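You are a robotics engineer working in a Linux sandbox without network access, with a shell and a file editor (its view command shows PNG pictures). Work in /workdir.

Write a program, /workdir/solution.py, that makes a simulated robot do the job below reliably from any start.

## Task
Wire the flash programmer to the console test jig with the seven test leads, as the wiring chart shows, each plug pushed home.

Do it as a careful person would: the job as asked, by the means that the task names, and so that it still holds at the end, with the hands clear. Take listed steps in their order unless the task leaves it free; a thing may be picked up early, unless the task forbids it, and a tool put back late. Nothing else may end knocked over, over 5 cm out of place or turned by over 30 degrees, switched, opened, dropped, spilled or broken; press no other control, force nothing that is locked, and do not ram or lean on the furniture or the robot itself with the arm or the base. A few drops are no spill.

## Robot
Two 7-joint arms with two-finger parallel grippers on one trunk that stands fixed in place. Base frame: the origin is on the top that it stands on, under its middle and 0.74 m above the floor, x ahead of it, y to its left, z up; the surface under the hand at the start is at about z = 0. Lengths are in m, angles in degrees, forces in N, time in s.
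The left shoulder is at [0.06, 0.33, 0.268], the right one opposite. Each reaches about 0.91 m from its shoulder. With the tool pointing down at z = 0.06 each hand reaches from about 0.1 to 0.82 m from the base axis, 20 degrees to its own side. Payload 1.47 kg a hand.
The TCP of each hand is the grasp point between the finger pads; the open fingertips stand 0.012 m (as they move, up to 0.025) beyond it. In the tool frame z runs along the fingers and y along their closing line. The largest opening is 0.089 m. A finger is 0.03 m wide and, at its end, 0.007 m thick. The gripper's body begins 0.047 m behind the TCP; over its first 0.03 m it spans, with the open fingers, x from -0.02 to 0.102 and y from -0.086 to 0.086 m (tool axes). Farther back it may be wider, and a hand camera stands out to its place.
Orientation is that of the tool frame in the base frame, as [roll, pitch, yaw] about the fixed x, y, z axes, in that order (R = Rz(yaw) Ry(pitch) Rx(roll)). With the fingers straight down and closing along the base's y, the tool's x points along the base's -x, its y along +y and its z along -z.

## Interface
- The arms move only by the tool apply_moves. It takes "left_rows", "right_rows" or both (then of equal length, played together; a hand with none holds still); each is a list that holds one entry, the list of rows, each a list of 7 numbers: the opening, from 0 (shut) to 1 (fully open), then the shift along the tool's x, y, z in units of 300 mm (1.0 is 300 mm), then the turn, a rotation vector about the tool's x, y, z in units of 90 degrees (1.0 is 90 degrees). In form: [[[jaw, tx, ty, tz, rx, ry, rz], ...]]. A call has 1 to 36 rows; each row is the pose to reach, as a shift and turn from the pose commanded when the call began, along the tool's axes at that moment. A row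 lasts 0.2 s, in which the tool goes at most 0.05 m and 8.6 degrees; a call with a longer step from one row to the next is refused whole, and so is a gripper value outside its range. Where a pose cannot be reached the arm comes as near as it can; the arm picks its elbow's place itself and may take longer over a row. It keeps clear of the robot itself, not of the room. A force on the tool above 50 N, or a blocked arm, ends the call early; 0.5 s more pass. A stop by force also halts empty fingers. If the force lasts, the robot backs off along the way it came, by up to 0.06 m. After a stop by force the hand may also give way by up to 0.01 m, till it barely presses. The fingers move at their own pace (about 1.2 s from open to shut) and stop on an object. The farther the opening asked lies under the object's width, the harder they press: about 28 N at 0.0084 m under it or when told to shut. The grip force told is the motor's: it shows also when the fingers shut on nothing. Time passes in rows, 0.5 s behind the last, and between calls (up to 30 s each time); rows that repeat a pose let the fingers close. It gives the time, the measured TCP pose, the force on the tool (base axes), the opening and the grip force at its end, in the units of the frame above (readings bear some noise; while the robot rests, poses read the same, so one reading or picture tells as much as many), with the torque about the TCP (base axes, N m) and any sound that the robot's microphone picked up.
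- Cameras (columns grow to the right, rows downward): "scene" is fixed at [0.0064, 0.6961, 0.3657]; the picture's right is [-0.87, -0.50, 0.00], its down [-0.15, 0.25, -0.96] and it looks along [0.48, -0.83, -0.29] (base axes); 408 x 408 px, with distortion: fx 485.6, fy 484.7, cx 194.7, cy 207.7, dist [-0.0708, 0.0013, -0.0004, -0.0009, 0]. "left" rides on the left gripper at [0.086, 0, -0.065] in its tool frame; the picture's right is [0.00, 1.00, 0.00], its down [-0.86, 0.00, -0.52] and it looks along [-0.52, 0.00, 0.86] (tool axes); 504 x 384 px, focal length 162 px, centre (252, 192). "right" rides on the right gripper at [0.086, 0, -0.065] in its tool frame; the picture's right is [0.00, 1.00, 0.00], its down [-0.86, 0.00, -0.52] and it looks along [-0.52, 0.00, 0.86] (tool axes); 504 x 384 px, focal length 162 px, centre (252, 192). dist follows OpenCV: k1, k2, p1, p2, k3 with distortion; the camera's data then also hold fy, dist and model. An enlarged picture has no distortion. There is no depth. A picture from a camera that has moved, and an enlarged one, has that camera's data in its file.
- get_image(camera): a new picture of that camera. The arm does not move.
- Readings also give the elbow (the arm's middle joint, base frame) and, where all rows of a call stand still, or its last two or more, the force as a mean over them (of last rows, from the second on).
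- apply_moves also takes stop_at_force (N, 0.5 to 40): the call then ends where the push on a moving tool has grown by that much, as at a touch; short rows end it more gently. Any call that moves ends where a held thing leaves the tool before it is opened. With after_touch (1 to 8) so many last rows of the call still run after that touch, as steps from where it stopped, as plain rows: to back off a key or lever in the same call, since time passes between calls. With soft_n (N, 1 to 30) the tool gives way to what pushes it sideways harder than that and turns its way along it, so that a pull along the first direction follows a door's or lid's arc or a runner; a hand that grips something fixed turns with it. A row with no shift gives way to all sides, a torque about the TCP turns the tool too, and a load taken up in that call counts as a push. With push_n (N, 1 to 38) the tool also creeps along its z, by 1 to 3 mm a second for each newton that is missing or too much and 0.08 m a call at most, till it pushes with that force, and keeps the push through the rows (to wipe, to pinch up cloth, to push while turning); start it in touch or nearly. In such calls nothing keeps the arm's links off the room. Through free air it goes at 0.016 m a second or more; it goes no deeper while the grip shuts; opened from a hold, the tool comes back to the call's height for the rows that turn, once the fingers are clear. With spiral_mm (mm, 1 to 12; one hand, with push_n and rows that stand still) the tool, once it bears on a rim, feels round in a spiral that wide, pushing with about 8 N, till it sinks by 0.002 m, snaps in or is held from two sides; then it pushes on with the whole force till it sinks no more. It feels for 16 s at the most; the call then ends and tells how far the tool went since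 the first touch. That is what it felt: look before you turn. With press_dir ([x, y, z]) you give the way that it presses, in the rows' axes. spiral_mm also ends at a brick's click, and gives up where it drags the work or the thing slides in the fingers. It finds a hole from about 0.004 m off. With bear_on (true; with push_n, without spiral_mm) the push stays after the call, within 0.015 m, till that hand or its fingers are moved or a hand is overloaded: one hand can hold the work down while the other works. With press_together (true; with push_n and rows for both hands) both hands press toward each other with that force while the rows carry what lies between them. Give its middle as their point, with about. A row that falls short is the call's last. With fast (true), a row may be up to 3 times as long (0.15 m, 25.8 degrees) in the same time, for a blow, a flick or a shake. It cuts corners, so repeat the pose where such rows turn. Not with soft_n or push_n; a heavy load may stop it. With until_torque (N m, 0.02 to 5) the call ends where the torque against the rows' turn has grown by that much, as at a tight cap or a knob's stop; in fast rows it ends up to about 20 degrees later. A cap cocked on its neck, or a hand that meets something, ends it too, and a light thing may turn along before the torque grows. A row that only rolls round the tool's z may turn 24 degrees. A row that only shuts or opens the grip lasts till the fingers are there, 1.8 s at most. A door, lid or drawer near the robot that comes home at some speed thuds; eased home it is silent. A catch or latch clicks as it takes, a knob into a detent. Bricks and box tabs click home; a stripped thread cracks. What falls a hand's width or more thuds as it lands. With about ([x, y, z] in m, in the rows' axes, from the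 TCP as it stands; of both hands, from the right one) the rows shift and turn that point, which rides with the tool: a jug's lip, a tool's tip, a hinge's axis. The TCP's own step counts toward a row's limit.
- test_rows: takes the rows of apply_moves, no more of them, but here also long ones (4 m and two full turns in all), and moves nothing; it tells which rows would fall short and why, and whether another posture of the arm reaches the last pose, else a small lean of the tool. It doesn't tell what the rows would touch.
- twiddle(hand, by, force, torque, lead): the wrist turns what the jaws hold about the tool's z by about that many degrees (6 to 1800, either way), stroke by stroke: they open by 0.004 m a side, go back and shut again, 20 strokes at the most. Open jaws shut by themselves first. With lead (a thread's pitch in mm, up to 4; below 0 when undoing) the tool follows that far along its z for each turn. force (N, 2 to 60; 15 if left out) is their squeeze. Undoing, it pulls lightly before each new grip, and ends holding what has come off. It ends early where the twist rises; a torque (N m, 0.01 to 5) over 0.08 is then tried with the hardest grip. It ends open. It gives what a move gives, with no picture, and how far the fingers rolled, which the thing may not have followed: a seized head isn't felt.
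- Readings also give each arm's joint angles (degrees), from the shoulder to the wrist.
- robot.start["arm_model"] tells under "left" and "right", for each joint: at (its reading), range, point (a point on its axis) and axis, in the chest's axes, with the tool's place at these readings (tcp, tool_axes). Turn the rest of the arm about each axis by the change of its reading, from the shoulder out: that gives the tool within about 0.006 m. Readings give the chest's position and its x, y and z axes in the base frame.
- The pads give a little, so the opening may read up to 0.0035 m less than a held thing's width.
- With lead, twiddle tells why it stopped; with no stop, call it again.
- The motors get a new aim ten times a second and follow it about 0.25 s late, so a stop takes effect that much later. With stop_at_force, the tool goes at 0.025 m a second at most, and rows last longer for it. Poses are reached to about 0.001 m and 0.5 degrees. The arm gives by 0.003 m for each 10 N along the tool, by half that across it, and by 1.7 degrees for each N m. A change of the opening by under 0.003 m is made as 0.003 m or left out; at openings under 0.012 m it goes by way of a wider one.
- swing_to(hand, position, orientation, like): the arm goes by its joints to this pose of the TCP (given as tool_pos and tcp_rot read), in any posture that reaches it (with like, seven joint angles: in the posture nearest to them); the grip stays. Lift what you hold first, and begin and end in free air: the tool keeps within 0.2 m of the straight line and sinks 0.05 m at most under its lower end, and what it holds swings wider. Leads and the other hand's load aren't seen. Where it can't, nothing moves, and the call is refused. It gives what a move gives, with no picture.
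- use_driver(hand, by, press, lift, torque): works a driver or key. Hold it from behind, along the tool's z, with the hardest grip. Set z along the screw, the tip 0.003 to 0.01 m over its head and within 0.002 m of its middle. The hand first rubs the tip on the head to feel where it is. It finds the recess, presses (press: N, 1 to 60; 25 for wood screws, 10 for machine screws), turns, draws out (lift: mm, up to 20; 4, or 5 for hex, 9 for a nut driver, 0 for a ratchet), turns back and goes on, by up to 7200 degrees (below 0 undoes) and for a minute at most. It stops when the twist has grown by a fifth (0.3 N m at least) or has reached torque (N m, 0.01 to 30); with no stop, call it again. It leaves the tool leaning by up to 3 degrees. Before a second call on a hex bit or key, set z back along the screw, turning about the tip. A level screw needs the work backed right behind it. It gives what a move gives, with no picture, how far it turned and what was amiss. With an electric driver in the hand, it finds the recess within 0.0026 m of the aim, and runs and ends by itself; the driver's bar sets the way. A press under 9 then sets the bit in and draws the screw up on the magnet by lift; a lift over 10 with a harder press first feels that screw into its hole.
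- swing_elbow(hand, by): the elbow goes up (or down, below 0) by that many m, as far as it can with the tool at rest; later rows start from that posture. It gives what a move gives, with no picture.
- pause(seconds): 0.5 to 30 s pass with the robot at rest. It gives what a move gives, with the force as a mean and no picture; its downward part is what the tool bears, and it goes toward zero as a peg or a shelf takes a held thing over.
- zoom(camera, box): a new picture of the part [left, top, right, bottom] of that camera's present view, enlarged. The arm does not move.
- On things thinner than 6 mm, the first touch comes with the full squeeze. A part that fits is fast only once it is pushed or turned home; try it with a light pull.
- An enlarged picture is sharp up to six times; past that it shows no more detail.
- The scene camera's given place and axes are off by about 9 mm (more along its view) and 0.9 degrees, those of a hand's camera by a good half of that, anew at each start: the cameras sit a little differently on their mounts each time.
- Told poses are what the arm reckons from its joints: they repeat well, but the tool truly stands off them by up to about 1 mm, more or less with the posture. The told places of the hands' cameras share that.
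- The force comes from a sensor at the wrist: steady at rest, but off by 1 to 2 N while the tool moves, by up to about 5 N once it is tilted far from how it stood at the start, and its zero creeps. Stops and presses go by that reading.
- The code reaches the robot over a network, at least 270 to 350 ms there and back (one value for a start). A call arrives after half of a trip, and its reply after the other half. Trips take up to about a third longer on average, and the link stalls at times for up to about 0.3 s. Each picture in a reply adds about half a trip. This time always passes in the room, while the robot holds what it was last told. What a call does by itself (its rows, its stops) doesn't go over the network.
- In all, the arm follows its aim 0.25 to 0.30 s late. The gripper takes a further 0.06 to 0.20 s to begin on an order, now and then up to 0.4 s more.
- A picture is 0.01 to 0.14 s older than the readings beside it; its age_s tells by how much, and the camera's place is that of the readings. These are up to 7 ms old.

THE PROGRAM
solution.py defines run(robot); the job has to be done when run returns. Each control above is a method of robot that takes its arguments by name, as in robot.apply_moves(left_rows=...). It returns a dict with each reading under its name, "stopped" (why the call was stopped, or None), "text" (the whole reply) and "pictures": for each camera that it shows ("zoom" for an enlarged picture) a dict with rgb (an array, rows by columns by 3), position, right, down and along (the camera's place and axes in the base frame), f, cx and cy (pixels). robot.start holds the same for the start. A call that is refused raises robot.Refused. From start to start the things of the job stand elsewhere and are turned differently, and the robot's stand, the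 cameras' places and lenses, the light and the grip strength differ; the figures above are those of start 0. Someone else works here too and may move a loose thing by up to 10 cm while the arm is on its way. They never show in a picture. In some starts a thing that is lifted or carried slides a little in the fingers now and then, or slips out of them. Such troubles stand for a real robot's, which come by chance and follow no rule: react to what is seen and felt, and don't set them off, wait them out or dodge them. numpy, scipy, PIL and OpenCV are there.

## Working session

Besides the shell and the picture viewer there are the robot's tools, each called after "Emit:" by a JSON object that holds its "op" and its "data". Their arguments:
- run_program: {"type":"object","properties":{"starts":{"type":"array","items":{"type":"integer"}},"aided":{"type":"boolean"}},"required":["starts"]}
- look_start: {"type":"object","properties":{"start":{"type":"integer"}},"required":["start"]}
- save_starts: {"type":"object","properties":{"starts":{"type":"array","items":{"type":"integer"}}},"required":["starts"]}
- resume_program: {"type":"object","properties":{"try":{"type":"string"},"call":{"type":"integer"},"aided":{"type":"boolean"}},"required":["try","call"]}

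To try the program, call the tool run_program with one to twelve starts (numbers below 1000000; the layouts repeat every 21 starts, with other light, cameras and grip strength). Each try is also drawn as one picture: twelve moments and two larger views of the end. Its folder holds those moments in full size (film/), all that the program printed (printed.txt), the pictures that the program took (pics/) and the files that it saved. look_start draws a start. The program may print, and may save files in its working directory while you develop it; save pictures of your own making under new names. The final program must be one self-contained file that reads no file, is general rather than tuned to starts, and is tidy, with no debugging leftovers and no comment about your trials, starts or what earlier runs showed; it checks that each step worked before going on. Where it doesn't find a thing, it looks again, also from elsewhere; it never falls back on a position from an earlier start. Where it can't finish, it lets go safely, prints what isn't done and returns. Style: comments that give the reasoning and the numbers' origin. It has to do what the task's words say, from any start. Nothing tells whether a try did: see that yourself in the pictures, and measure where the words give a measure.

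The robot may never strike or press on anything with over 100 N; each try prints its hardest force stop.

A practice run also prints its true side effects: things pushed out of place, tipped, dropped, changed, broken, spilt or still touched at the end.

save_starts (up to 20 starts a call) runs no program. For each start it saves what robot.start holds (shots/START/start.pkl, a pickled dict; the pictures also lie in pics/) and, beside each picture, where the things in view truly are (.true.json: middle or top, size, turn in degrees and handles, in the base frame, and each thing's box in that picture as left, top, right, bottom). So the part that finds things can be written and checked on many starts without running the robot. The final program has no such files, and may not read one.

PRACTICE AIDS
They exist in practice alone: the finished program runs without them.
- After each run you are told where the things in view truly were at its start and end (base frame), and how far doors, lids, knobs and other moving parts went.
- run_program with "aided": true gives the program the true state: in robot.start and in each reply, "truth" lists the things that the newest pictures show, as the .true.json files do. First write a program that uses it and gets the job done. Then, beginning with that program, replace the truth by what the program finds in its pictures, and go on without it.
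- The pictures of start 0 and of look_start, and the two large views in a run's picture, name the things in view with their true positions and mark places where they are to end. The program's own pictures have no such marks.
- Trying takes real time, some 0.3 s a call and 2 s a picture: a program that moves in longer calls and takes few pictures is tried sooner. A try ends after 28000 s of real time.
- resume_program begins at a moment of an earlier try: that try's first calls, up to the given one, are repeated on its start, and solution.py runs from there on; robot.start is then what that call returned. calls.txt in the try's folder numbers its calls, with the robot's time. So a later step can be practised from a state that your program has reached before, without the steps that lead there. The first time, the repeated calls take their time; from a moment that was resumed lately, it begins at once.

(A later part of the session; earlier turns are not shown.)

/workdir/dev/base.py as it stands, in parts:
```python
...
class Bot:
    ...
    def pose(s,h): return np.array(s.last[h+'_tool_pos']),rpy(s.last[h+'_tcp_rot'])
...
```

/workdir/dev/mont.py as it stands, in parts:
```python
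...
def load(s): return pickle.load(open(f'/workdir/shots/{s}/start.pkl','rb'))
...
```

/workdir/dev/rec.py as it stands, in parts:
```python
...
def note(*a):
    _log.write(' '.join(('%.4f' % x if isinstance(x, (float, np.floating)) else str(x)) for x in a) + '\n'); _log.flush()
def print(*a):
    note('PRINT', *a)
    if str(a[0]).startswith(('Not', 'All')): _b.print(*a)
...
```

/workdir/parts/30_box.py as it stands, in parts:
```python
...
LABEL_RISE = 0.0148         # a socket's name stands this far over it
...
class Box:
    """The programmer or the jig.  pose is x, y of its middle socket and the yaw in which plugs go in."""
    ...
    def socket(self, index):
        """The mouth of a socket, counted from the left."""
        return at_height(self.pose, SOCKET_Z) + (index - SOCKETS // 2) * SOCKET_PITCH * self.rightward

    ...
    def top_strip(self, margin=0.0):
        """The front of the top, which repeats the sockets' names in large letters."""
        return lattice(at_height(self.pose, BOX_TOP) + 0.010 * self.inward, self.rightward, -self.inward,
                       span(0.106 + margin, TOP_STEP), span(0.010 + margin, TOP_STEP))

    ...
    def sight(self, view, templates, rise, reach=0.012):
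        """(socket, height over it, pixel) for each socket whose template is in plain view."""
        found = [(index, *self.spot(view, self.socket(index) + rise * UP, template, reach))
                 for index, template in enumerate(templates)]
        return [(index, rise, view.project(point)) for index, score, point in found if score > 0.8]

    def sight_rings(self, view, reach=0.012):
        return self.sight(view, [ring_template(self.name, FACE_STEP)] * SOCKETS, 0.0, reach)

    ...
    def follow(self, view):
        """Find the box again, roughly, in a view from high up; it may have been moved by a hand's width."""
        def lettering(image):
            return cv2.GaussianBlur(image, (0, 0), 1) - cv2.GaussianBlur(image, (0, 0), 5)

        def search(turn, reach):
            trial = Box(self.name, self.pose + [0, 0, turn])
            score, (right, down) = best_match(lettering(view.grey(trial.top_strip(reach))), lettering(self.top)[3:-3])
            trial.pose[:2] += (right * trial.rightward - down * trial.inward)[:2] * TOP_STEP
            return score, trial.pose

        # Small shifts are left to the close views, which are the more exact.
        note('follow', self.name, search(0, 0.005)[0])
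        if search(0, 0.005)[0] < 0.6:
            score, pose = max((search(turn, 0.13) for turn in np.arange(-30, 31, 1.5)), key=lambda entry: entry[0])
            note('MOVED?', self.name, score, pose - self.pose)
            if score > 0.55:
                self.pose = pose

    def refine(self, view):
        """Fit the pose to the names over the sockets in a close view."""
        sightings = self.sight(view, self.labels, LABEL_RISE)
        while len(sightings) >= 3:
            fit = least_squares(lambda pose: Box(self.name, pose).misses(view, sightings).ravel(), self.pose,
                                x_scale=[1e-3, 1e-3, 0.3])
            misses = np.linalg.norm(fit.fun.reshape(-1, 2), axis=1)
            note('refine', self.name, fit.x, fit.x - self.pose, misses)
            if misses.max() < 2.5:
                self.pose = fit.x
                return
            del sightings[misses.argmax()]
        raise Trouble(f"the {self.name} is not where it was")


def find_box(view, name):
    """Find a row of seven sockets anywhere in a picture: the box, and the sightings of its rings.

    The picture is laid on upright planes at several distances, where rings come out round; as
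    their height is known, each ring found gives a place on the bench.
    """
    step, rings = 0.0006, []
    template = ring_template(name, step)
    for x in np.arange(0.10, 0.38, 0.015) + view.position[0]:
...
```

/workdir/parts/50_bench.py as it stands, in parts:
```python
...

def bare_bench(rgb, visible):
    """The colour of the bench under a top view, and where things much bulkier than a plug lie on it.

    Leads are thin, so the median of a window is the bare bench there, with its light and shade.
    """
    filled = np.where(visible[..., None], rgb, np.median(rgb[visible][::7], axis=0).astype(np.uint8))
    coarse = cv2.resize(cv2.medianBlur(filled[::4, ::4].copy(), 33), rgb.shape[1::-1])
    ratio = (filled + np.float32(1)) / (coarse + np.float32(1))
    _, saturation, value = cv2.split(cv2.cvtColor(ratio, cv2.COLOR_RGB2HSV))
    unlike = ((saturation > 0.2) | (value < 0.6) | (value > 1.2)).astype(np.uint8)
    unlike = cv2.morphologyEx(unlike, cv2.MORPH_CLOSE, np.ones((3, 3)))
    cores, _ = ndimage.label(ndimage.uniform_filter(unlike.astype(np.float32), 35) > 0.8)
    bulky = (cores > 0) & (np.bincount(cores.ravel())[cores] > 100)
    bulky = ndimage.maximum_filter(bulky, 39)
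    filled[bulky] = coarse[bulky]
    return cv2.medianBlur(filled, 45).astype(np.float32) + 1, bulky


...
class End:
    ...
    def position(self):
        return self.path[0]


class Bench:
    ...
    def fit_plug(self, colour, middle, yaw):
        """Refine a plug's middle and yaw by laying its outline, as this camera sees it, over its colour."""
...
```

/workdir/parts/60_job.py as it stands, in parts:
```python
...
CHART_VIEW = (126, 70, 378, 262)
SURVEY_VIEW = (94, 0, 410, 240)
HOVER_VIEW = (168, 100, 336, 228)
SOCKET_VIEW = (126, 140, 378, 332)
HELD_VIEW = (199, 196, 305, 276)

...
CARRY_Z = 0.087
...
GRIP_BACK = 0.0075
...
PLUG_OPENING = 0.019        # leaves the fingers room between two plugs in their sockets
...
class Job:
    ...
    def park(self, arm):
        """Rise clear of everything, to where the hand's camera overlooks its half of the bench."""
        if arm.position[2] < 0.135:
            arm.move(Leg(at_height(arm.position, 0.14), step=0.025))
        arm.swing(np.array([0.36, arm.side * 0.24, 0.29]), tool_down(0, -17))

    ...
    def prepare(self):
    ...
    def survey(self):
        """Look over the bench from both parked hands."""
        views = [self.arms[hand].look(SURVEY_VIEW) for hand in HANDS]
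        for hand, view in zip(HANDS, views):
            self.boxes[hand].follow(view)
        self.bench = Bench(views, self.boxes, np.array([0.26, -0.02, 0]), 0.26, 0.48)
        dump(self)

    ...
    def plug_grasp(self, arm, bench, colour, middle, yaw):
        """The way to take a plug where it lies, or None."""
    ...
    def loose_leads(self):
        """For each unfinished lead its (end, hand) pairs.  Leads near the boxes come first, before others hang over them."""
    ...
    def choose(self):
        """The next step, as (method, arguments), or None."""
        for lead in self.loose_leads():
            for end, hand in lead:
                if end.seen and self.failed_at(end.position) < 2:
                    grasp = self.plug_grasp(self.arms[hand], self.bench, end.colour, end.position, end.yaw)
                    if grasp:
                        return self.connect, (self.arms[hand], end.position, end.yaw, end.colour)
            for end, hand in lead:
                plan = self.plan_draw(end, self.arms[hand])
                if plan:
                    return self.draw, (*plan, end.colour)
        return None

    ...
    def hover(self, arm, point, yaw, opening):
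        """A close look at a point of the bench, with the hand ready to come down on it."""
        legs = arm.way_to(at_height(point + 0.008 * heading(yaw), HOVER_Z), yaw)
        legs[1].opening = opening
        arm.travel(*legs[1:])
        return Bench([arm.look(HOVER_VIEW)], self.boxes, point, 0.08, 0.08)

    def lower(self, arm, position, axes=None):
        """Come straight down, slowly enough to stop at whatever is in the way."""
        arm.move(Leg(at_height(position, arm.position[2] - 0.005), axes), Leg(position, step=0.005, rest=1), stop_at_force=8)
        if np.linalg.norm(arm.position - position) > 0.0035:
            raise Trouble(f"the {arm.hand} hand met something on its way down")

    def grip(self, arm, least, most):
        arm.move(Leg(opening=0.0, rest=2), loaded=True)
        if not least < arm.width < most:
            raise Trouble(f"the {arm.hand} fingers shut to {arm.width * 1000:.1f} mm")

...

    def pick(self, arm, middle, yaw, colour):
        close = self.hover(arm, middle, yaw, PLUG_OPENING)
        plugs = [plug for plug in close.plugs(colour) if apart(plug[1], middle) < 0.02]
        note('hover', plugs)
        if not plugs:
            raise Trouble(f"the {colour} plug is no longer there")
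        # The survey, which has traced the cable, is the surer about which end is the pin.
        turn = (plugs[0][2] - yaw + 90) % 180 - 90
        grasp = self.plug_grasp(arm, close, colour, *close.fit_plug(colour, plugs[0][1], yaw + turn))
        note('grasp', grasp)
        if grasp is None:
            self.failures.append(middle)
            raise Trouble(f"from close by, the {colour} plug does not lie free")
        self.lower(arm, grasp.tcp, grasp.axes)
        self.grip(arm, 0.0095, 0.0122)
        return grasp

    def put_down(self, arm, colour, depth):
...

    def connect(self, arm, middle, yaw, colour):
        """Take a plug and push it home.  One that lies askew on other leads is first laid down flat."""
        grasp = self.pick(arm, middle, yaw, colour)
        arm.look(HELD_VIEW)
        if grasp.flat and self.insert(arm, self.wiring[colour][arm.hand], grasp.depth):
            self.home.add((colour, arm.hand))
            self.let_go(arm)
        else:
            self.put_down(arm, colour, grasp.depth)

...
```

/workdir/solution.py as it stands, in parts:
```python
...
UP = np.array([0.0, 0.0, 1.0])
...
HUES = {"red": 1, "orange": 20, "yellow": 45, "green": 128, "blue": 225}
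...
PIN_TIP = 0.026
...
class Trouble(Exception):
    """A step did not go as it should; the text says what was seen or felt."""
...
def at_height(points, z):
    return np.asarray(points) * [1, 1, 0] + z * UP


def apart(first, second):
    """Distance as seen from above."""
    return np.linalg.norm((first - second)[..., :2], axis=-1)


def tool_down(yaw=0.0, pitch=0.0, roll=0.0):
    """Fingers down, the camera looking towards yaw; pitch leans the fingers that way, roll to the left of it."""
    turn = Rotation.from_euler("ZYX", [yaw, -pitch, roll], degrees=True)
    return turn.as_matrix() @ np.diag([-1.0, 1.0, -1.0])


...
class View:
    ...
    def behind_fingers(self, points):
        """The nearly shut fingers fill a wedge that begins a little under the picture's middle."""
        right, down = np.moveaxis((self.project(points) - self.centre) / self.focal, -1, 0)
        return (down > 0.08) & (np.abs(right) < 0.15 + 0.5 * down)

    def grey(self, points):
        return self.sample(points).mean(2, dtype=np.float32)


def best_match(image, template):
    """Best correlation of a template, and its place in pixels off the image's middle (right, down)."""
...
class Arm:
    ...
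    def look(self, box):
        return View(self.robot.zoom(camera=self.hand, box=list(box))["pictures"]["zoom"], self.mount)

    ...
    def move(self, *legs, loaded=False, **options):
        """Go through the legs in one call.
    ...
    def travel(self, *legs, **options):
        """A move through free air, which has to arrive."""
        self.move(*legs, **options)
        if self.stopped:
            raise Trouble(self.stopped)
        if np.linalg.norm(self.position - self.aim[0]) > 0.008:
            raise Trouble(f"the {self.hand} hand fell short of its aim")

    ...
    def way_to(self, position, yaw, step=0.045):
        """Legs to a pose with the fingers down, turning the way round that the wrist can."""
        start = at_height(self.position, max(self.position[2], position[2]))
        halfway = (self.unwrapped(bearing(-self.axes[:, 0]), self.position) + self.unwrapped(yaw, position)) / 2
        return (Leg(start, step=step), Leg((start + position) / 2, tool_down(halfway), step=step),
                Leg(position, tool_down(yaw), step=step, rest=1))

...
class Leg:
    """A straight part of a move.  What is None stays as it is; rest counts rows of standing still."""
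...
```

View /workdir/view/a.png

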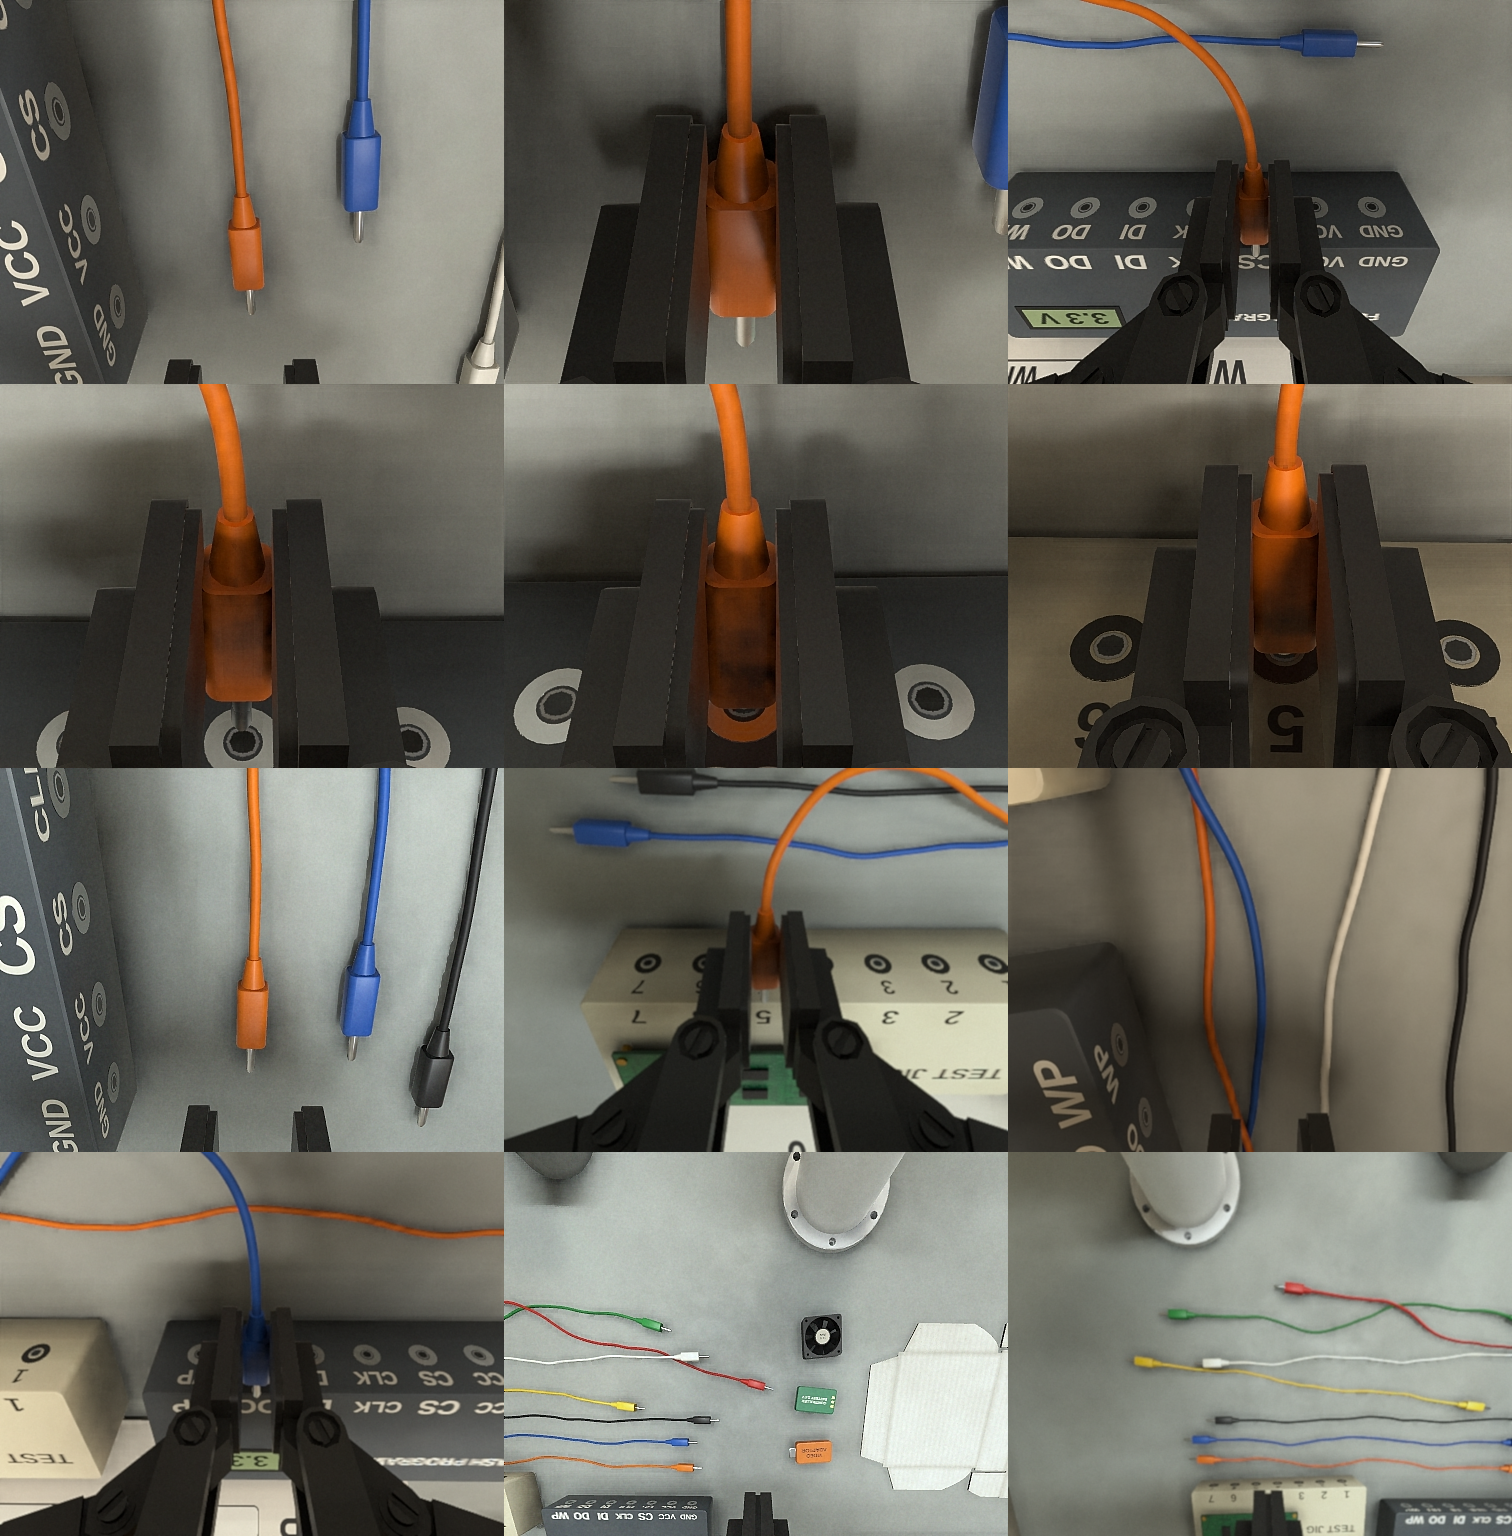

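```bash
cd /workdir && python - <<'E'
s=open('parts/30_box.py').read()
a=s.index('        def lettering(image):'); b=s.index('            trial.pose[:2] +=')
s=s[:a]+'''        def lettering(image):
            return cv2.GaussianBlur(image, (0, 0), 1) - cv2.GaussianBlur(image, (0, 0), 4)

        def search(turn, reach):
            trial = Box(self.name, self.pose + [0, 0, turn])
            points = trial.top_strip(reach)
            # What the fingers hide counts for next to nothing.
            weights = np.where(view.behind_fingers(points), np.float32(0.05), np.float32(1))
            score, (right, down) = best_match(lettering(view.grey(points)) * weights, lettering(self.top)[3:-3])
'''+s[b:]
s=s.replace("if search(0, 0.005)[0] < 0.6:","stayed, _ = search(0, 0.005)\n        if stayed < 0.6:").replace("if score > 0.55:\n                self.pose = pose","if score > max(0.55, stayed + 0.1):\n                self.pose = pose")
a=s.index('    def refine'); b=s.index('def find_box')
s=s[:a]+'''    def refine(self, view):
        """Fit the pose to the empty sockets and to the names over the sockets in a close view."""
        # The jig's numbers are narrow; cut to size, more of them show beside the fingers.
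        labels = [label[:, 28:-28] if self.name == "jig" else label for label in self.labels]
        sightings = self.sight(view, labels, LABEL_RISE) + self.sight_rings(view)

        def misses(pose):       # the last entry holds the yaw where few sockets show
            return np.r_[Box(self.name, pose).misses(view, sightings).ravel(), 0.3 * (pose[2] - self.yaw)]

        while len(sightings) >= 2:
            fit = least_squares(misses, self.pose, x_scale=[1e-3, 1e-3, 0.3])
            errors = np.linalg.norm(fit.fun[:-1].reshape(-1, 2), axis=1)
            note('refine', self.name, fit.x - self.pose, len(errors), errors.max())
            if errors.max() < 2:
                self.pose = fit.x
                return
            del sightings[errors.argmax()]
        raise Trouble(f"the {self.name} is not where it was")


'''+s[b:]
open('parts/30_box.py','w').write(s)

s=open('parts/50_bench.py').read()
s=s.replace("def bare_bench(rgb, visible):","def bare_bench(rgb, visible, close):")
s=s.replace("    coarse = cv2.resize(","    if close:       # the hand's own shadow would pass for a bulky thing\n        return cv2.medianBlur(rgb, 41).astype(np.float32) + 1, np.zeros_like(visible)\n    coarse = cv2.resize(")
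s=s.replace("bare_bench(rgb, visible)\n","bare_bench(rgb, visible, close=view.position[2] < 0.2)\n")
open('parts/50_bench.py','w').write(s)

s=open('parts/60_job.py').read()
s=s.replace("SURVEY_VIEW = (94, 0, 410, 240)","SURVEY_VIEW = (88, 0, 416, 250)").replace("np.array([0.36, arm.side * 0.24, 0.29]), tool_down(0, -17)","np.array([0.375, arm.side * 0.24, 0.29]), tool_down(0, -16)")
s=s.replace("HELD_VIEW = (199, 196, 305, 276)","HELD_VIEW = (199, 204, 305, 284)")
s=s.replace("(self.arms[hand], end.position, end.yaw, end.colour)","(self.arms[hand], end.position, grasp, end.colour)")
a=s.index('    def pick(self'); b=s.index('        self.lower(arm, grasp.tcp')
s=s[:a]+'''    def pick(self, arm, grasp, colour):
        close = self.hover(arm, grasp.middle, grasp.yaw, PLUG_OPENING)
        plugs = [plug for plug in close.plugs(colour) if apart(plug[1], grasp.middle) < 0.015]
        note('hover', plugs)
        if not plugs:
            raise Trouble(f"the {colour} plug is no longer there")
        # The survey, which has traced the cable, is the surer about which end is the pin.
        turn = (plugs[0][2] - grasp.yaw + 90) % 180 - 90
        grasp.middle, grasp.yaw = close.fit_plug(colour, plugs[0][1], grasp.yaw + turn)
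        note('fit', grasp.middle, grasp.yaw)
'''+s[b:]
s=s.replace("        self.grip(arm, 0.0095, 0.0122)\n        return grasp\n","        self.grip(arm, 0.0095, 0.0122)\n")
s=s.replace("def connect(self, arm, middle, yaw, colour):","def connect(self, arm, middle, grasp, colour):").replace("grasp = self.pick(arm, middle, yaw, colour)","self.pick(arm, grasp, colour)")
open('parts/60_job.py','w').write(s)
E
python -c "
import pickle
for s in (3,14,0,2,12,10): print(s,pickle.load(open(f'shots/{s}/start.pkl','rb'))['left_tool_pos'])"
cat > dev/t2.py <<'E'

def run(robot):
    j=Job(robot); j.prepare(); j.survey()
    key=int(np.argmin([abs(robot.start['left_tool_pos'][0]-x)+abs(robot.start['left_tool_pos'][1]-y) for x,y in KEYS]))
    hand,mode=[('right',0),('left',0),('right',1),('left',1),('right',2),('left',2)][key]
    arm=j.arms[hand]; box=j.boxes[hand]
    opts=[(e,j.plug_grasp(arm,j.bench,e.colour,e.position,e.yaw)) for lead in j.loose_leads() for e,h in lead if h==hand and e.seen]
    opts=[(e,g) for e,g in opts if g and g.flat and not g.roll]
    for e,g in opts:
        if e.colour in ('black','white'):
            note('HOV',e.colour,g.middle,g.yaw); j.hover(arm,g.middle,g.yaw,PLUG_OPENING)
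    e,g=[o for o in opts if o[0].colour in HUES][0]
    j.pick(arm,g,e.colour); note('MODE',hand,mode,g)
    for index in (0,6,3,1,5):
        def tcp(pin_in, rise=0.0):
            return box.socket(index) + (pin_in - PIN_TIP - GRIP_BACK) * box.inward + (g.depth + rise) * UP
        arm.travel(*arm.way_to(at_height(tcp(-0.012), CARRY_Z), box.yaw, step=0.02))
        box.refine(arm.look(SOCKET_VIEW))
        j.lower(arm, tcp(-0.005, 0.0007), tool_down(box.yaw))
        arm.move(Leg(tcp(0.0085, 0.001), step=0.002, rest=2), stop_at_force=9)
        def rep(t): note('R',index,t,'in %.1f'%((arm.position - tcp(0)) @ box.inward*1000),'lat %.1f'%((arm.position - tcp(0)) @ box.rightward*1000),'z %.1f'%((arm.position - tcp(0))[2]*1000),'aim',(arm.aim[0]-arm.position)*1000,'F',arm.force,arm.heard,arm.stopped or '')
        rep('entry')
        if (arm.position - tcp(0)) @ box.inward<0.004: break
        line=arm.position-((arm.position - tcp(0)) @ box.inward)*box.inward
        if mode in (0,2):
            aim=arm.aim[0]
            for k in range(8):
                aim=aim+0.0015*box.inward+np.clip((arm.force[2]+1.2-(0 if mode==0 else 3))/2300,-0.002,0.002)*UP
                arm.move(Leg(aim,rest=2),loaded=True); rep(k)
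                if 'snap' in arm.heard: break
        else:
            arm.move(Leg(line+0.019*box.inward+0.002*UP,rest=2),loaded=True); rep('brisk')
        here=arm.position
        arm.move(Leg(here,rest=1),Leg(here-0.006*box.inward-0.0025*UP,step=0.01),Leg(here-0.025*box.inward,step=0.02),loaded=True); rep('out')
        arm.look(HELD_VIEW)
    arm.travel(*arm.way_to(at_height(tcp(-0.012), CARRY_Z), box.yaw, step=0.02))
    box.refine(arm.look(SOCKET_VIEW))
E
python -c "
import pickle
print('KEYS=',[tuple(pickle.load(open(f'shots/{s}/start.pkl','rb'))['left_tool_pos'][:2]) for s in (3,14,0,2,12,10)])" >> dev/t2.py
cat parts/*.py dev/t2.py dev/rec.py > solution.py; python -m py_compile solution.py
```

```text
3 [0.3641, 0.1437, 0.3614]
14 [0.4433, 0.132, 0.2659]
0 [0.5387, 0.0855, 0.3426]
2 [0.374, 0.1164, 0.3177]
12 [0.3811, 0.0897, 0.348]
10 [0.3696, 0.1286, 0.3583]
```

Emit:
{"op": "run_program", "data": {"starts": [3,14,0,2,12,10]}}

```text
start 3: the program ran to its end; ended at 180 s after 107 calls; force stops 0; side effects: yellow lead b is still touched; picture: runs/011_start3/film.png
truly, at the start (base frame, m): black test lead middle [0.255, 0.069, 0.002]; black test plug middle [0.226, 0.297, 0.006], turned 123.0 degrees; black test plug middle [0.297, -0.157, 0.006], turned 46.0 degrees; red test lead middle [0.17, -0.088, 0.002]; red test plug middle [0.182, 0.142, 0.006], turned 80.0 degrees; red test plug middle [0.16, -0.317, 0.006], turned 70.0 degrees; orange test lead middle [0.354, -0.034, 0.002]; orange test plug middle [0.364, 0.196, 0.006], turned 84.0 degrees; orange test plug middle [0.344, -0.264, 0.006], turned 98.0 degrees; yellow test lead middle [0.274, -0.151, 0.002]; yellow test plug middle [0.214, 0.07, 0.006],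 turned 99.0 degrees; yellow test plug middle [0.338, -0.371, 0.006], turned -81.0 degrees; green test lead middle [0.102, 0.026, 0.002]; green test plug middle [0.179, -0.191, 0.006], turned 111.0 degrees; blue test lead middle [0.319, -0.06, 0.003]; blue test plug middle [0.324, 0.17, 0.006], turned -155.0 degrees
truly, at the end (base frame, m): black test lead middle [0.255, 0.069, 0.002]; black test plug middle [0.226, 0.297, 0.006], turned -132.0 degrees; black test plug middle [0.296, -0.157, 0.006], turned -16.0 degrees; red test lead middle [0.17, -0.088, 0.002]; red test plug middle [0.182, 0.142, 0.006], turned 80.0 degrees; red test plug middle [0.16, -0.317, 0.006], turned 70.0 degrees; orange test lead middle [0.354, -0.034, 0.002]; orange test plug middle [0.364, 0.196, 0.006], turned 84.0 degrees; orange test plug middle [0.344, -0.264, 0.006], turned 98.0 degrees; yellow test lead middle [0.252, -0.126, 0.013]; yellow test plug middle [0.21, 0.078, 0.006], turned 30.0 degrees; yellow test plug middle [0.342, -0.202, 0.066], turned 93.0 degrees; green test lead middle [0.102, 0.026, 0.002]; green test plug middle [0.035, 0.246, 0.006], turned 149.0 degrees; green test plug middle [0.179, -0.191, 0.006], turned 111.0 degrees; blue test lead middle [0.299, -0.064, 0.007]

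start 14: the program ran to its end; ended at 187 s after 106 calls; force stops 0; side effects: orange lead a is still touched; picture: runs/011_start14/film.png
truly, at the start (base frame, m): black test lead middle [0.288, -0.085, 0.002]; black test plug middle [0.289, 0.145, 0.006], turned 103.0 degrees; black test plug middle [0.287, -0.315, 0.006], turned 72.0 degrees; red test lead middle [0.202, -0.15, 0.003]; red test plug middle [0.202, 0.077, 0.007], turned -4.0 degrees; red test plug middle [0.208, -0.378, 0.006], turned 151.0 degrees; orange test lead middle [0.309, -0.001, 0.003]; orange test plug middle [0.26, 0.224, 0.006], turned -36.0 degrees; orange test plug middle [0.371, -0.223, 0.006], turned 111.0 degrees; yellow test lead middle [0.202, -0.069, 0.003]; yellow test plug middle [0.193, 0.16, 0.006], turned -55.0 degrees; yellow test plug middle [0.217, -0.296, 0.006], turned 101.0 degrees; blue test lead middle [0.348, -0.118, 0.002]; blue test plug middle [0.364, 0.111, 0.006], turned 98.0 degrees; blue test plug middle [0.331, -0.348, 0.006], turned 53.0 degrees; white test lead middle [0.255, -0.076, 0.002]
truly, at the end (base frame, m): black test lead middle [0.287, -0.085, 0.003]; black test plug middle [0.29, 0.145, 0.006], turned 139.0 degrees; black test plug middle [0.287, -0.315, 0.006], turned 53.0 degrees; red test lead middle [0.202, -0.15, 0.003]; red test plug middle [0.202, 0.077, 0.007], turned -4.0 degrees; red test plug middle [0.208, -0.378, 0.006], turned 151.0 degrees; orange test lead middle [0.304, -0.035, 0.02]; orange test plug middle [0.372, 0.0, 0.065], turned 177.0 degrees; orange test plug middle [0.357, -0.217, 0.006], turned 17.0 degrees; yellow test lead middle [0.202, -0.069, 0.003]; yellow test plug middle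 [0.193, 0.16, 0.006], turned -55.0 degrees; yellow test plug middle [0.217, -0.296, 0.006], turned 101.0 degrees; green test lead middle [0.12, -0.062, 0.002]; green test plug middle [0.085, 0.165, 0.006], turned 117.0 degrees; green test plug middle [0.155, -0.29, 0.006], turned 103.0 degrees; blue test lead middle [0.348, -0.118, 0.002]

start 0: the program crashed; ended at 84 s after 49 calls; force stops 0; side effects: none; picture: runs/011_start0/film.png
truly, at the start (base frame, m): black test lead middle [0.336, -0.068, 0.002]; black test plug middle [0.335, 0.162, 0.006], turned 96.0 degrees; black test plug middle [0.335, -0.298, 0.006], turned 73.0 degrees; red test lead middle [0.223, 0.019, 0.003]; red test plug middle [0.285, 0.241, 0.006], turned 34.0 degrees; orange test lead middle [0.4, -0.096, 0.002]; orange test plug middle [0.407, 0.134, 0.006], turned 85.0 degrees; orange test plug middle [0.392, -0.326, 0.006], turned 99.0 degrees; yellow test lead middle [0.286, -0.173, 0.002]; yellow test plug middle [0.317, 0.055, 0.006], turned 61.0 degrees; yellow test plug middle [0.256, -0.401, 0.006], turned 83.0 degrees; green test lead middle [0.201, -0.125, 0.002]; green test plug middle [0.21, 0.101, 0.006], turned 106.0 degrees; blue test lead middle [0.366, -0.102, 0.002]; blue test plug middle [0.368, 0.128, 0.006], turned 102.0 degrees; blue test plug middle [0.363, -0.332, 0.006], turned 83.0 degrees
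truly, at the end (base frame, m): black test lead middle [0.335, -0.068, 0.002]; black test plug middle [0.335, 0.162, 0.006], turned 96.0 degrees; black test plug middle [0.335, -0.298, 0.006], turned 68.0 degrees; red test lead middle [0.223, 0.019, 0.003]; red test plug middle [0.285, 0.241, 0.006], turned 34.0 degrees; orange test lead middle [0.4, -0.097, 0.002]; orange test plug middle [0.407, 0.134, 0.006], turned -42.0 degrees; orange test plug middle [0.388, -0.326, 0.008], turned -95.0 degrees; yellow test lead middle [0.286, -0.173, 0.002]; yellow test plug middle [0.317, 0.055, 0.006], turned 52.0 degrees; yellow test plug middle [0.256, -0.401, 0.006], turned 83.0 degrees; green test lead middle [0.201, -0.125, 0.002]; green test plug middle [0.21, 0.101, 0.006], turned 106.0 degrees; blue test lead middle [0.297, -0.116, 0.009]; blue test plug middle [0.358, 0.079, 0.006], turned 17.0 degrees; blue test plug middle [0.371, -0.251, 0.034], turned -108.0 degrees
Traceback (most recent call last):
  File "solution.py", line 1243, in run
    try: _run(_Rec(robot))
         ~~~~^^^^^^^^^^^^^
  File "solution.py", line 1190, in run
    arm.travel(*arm.way_to(at_height(tcp(-0.012), CARRY_Z), box.yaw, step=0.02))
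    ~~~~~~~~~~^^^^^^^^^^^^^^^^^^^^^^^^^^^^^^^^^^^^^^^^^^^^^^^^^^^^^^^^^^^^^^^^^^
  File "solution.py", line 252, in travel
    raise Trouble(self.stopped)
<run_path>.Trouble: stopped in row 9 (right hand): the held thing left the tool; the commanded pose is now the measured one

start 2: the program ran to its end; ended at 127 s after 73 calls; force stops 0; side effects: orange lead a is still touched; picture: runs/011_start2/film.png
truly, at the start (base frame, m): black test lead middle [0.314, -0.01, 0.002]; black test plug middle [0.303, 0.22, 0.006], turned 97.0 degrees; black test plug middle [0.324, -0.24, 0.006], turned 76.0 degrees; red test lead middle [0.195, 0.013, 0.002]; red test plug middle [0.155, 0.233, 0.006], turned 109.0 degrees; red test plug middle [0.238, -0.21, 0.006], turned 99.0 degrees; orange test lead middle [0.416, -0.149, 0.003]; orange test plug middle [0.4, 0.08, 0.006], turned 94.0 degrees; orange test plug middle [0.431, -0.379, 0.006], turned 117.0 degrees; yellow test lead middle [0.275, -0.119, 0.002]; yellow test plug middle [0.272, 0.11, 0.006], turned 80.0 degrees; yellow test plug middle [0.272, -0.348, 0.006], turned 83.0 degrees; green test lead middle [0.17, -0.038, 0.003]; green test plug middle [0.191, 0.189, 0.006], turned 82.0 degrees; green test plug middle [0.153, -0.266, 0.006], turned 85.0 degrees; blue test lead middle [0.393, -0.052, 0.002]
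truly, at the end (base frame, m): black test lead middle [0.31, -0.011, 0.002]; black test plug middle [0.303, 0.219, 0.006], turned 123.0 degrees; black test plug middle [0.324, -0.24, 0.006], turned 49.0 degrees; red test lead middle [0.195, 0.013, 0.002]; red test plug middle [0.155, 0.233, 0.006], turned 109.0 degrees; red test plug middle [0.238, -0.21, 0.006], turned 99.0 degrees; orange test lead middle [0.326, -0.093, 0.018]; orange test plug middle [0.419, -0.009, 0.064], turned 0.0 degrees; orange test plug middle [0.417, -0.262, 0.006], turned 107.0 degrees; yellow test lead middle [0.267, -0.118, 0.002]; yellow test plug middle [0.271, 0.11, 0.006], turned -129.0 degrees; yellow test plug middle [0.272, -0.348, 0.006], turned 88.0 degrees; green test lead middle [0.17, -0.038, 0.003]; green test plug middle [0.191, 0.189, 0.006], turned 82.0 degrees; green test plug middle [0.153, -0.266, 0.006], turned 85.0 degrees; blue test lead middle [0.393, -0.052, 0.002]

start 12: the program crashed; ended at 106 s after 63 calls; force stops 0; side effects: none; picture: runs/011_start12/film.png
truly, at the start (base frame, m): black test lead middle [0.334, -0.068, 0.003]; black test plug middle [0.335, 0.163, 0.006], turned -91.0 degrees; black test plug middle [0.335, -0.298, 0.006], turned 92.0 degrees; red test lead middle [0.344, -0.174, 0.004]; red test plug middle [0.436, 0.022, 0.006], turned 49.0 degrees; red test plug middle [0.298, -0.395, 0.006], turned 113.0 degrees; orange test lead middle [0.393, -0.084, 0.002]; orange test plug middle [0.383, 0.145, 0.006], turned 97.0 degrees; orange test plug middle [0.395, -0.314, 0.006], turned 103.0 degrees; yellow test lead middle [0.252, -0.058, 0.002]; yellow test plug middle [0.243, 0.172, 0.006], turned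 71.0 degrees; yellow test plug middle [0.262, -0.288, 0.006], turned 94.0 degrees; green test lead middle [0.165, -0.035, 0.002]; green test plug middle [0.207, -0.261, 0.006], turned 105.0 degrees; blue test lead middle [0.373, 0.008, 0.002]; blue test plug middle [0.405, 0.227, 0.006], turned 72.0 degrees
truly, at the end (base frame, m): black test lead middle [0.331, -0.067, 0.004]; black test plug middle [0.335, 0.163, 0.006], turned -160.0 degrees; black test plug middle [0.334, -0.297, 0.006], turned 64.0 degrees; red test lead middle [0.341, -0.13, 0.02]; red test plug middle [0.432, 0.046, 0.006], turned 153.0 degrees; red test plug middle [0.374, -0.203, 0.044], turned -121.0 degrees; orange test lead middle [0.392, -0.084, 0.003]; orange test plug middle [0.383, 0.145, 0.006], turned 57.0 degrees; orange test plug middle [0.382, -0.313, 0.006], turned 151.0 degrees; yellow test lead middle [0.252, -0.058, 0.002]; yellow test plug middle [0.243, 0.172, 0.006], turned 71.0 degrees; yellow test plug middle [0.262, -0.288, 0.006], turned 94.0 degrees; green test lead middle [0.165, -0.035, 0.002]; green test plug middle [0.207, -0.261, 0.006], turned 105.0 degrees; blue test lead middle [0.375, 0.007, 0.003]; blue test plug middle [0.405, 0.228, 0.006], turned 53.0 degrees
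Traceback (most recent call last):
  File "solution.py", line 1243, in run
    try: _run(_Rec(robot))
         ~~~~^^^^^^^^^^^^^
  File "solution.py", line 1190, in run
    arm.travel(*arm.way_to(at_height(tcp(-0.012), CARRY_Z), box.yaw, step=0.02))
    ~~~~~~~~~~^^^^^^^^^^^^^^^^^^^^^^^^^^^^^^^^^^^^^^^^^^^^^^^^^^^^^^^^^^^^^^^^^^
  File "solution.py", line 252, in travel
    raise Trouble(self.stopped)
<run_path>.Trouble: stopped in row 9 (right hand): the held thing left the tool; the commanded pose is now the measured one

start 10: the program ran to its end; ended at 172 s after 105 calls; force stops 0; side effects: orange lead a is still touched; picture: runs/011_start10/film.png
truly, at the start (base frame, m): black test lead middle [0.406, -0.16, 0.002]; black test plug middle [0.429, 0.069, 0.006], turned 89.0 degrees; black test plug middle [0.382, -0.388, 0.006], turned 68.0 degrees; red test lead middle [0.262, -0.001, 0.003]; red test plug middle [0.292, 0.225, 0.006], turned 110.0 degrees; red test plug middle [0.228, -0.227, 0.006], turned 22.0 degrees; orange test lead middle [0.401, -0.008, 0.002]; orange test plug middle [0.415, 0.222, 0.006], turned 83.0 degrees; orange test plug middle [0.387, -0.237, 0.006], turned 97.0 degrees; yellow test lead middle [0.267, -0.114, 0.003]; yellow test plug middle [0.238, 0.113, 0.012], turned -28.0 degrees; yellow test plug middle [0.268, -0.343, 0.006], turned 152.0 degrees; green test lead middle [0.225, -0.081, 0.002]; green test plug middle [0.24, 0.148, 0.006], turned -94.0 degrees; green test plug middle [0.209, -0.311, 0.006], turned -40.0 degrees; blue test lead middle [0.343, -0.112, 0.002]
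truly, at the end (base frame, m): black test lead middle [0.406, -0.16, 0.002]; black test plug middle [0.429, 0.069, 0.006], turned 95.0 degrees; black test plug middle [0.382, -0.388, 0.006], turned 42.0 degrees; red test lead middle [0.255, 0.001, 0.003]; red test plug middle [0.293, 0.227, 0.006], turned 127.0 degrees; red test plug middle [0.228, -0.227, 0.006], turned 39.0 degrees; orange test lead middle [0.324, -0.061, 0.018]; orange test plug middle [0.421, -0.007, 0.065], turned 150.0 degrees; orange test plug middle [0.389, -0.235, 0.006], turned 16.0 degrees; yellow test lead middle [0.265, -0.114, 0.003]; yellow test plug middle [0.238, 0.113, 0.012], turned -28.0 degrees; yellow test plug middle [0.268, -0.343, 0.006], turned 130.0 degrees; green test lead middle [0.225, -0.081, 0.002]; green test plug middle [0.24, 0.148, 0.006], turned -94.0 degrees; green test plug middle [0.209, -0.311, 0.006], turned -40.0 degrees; blue test lead middle [0.343, -0.112, 0.002]
```

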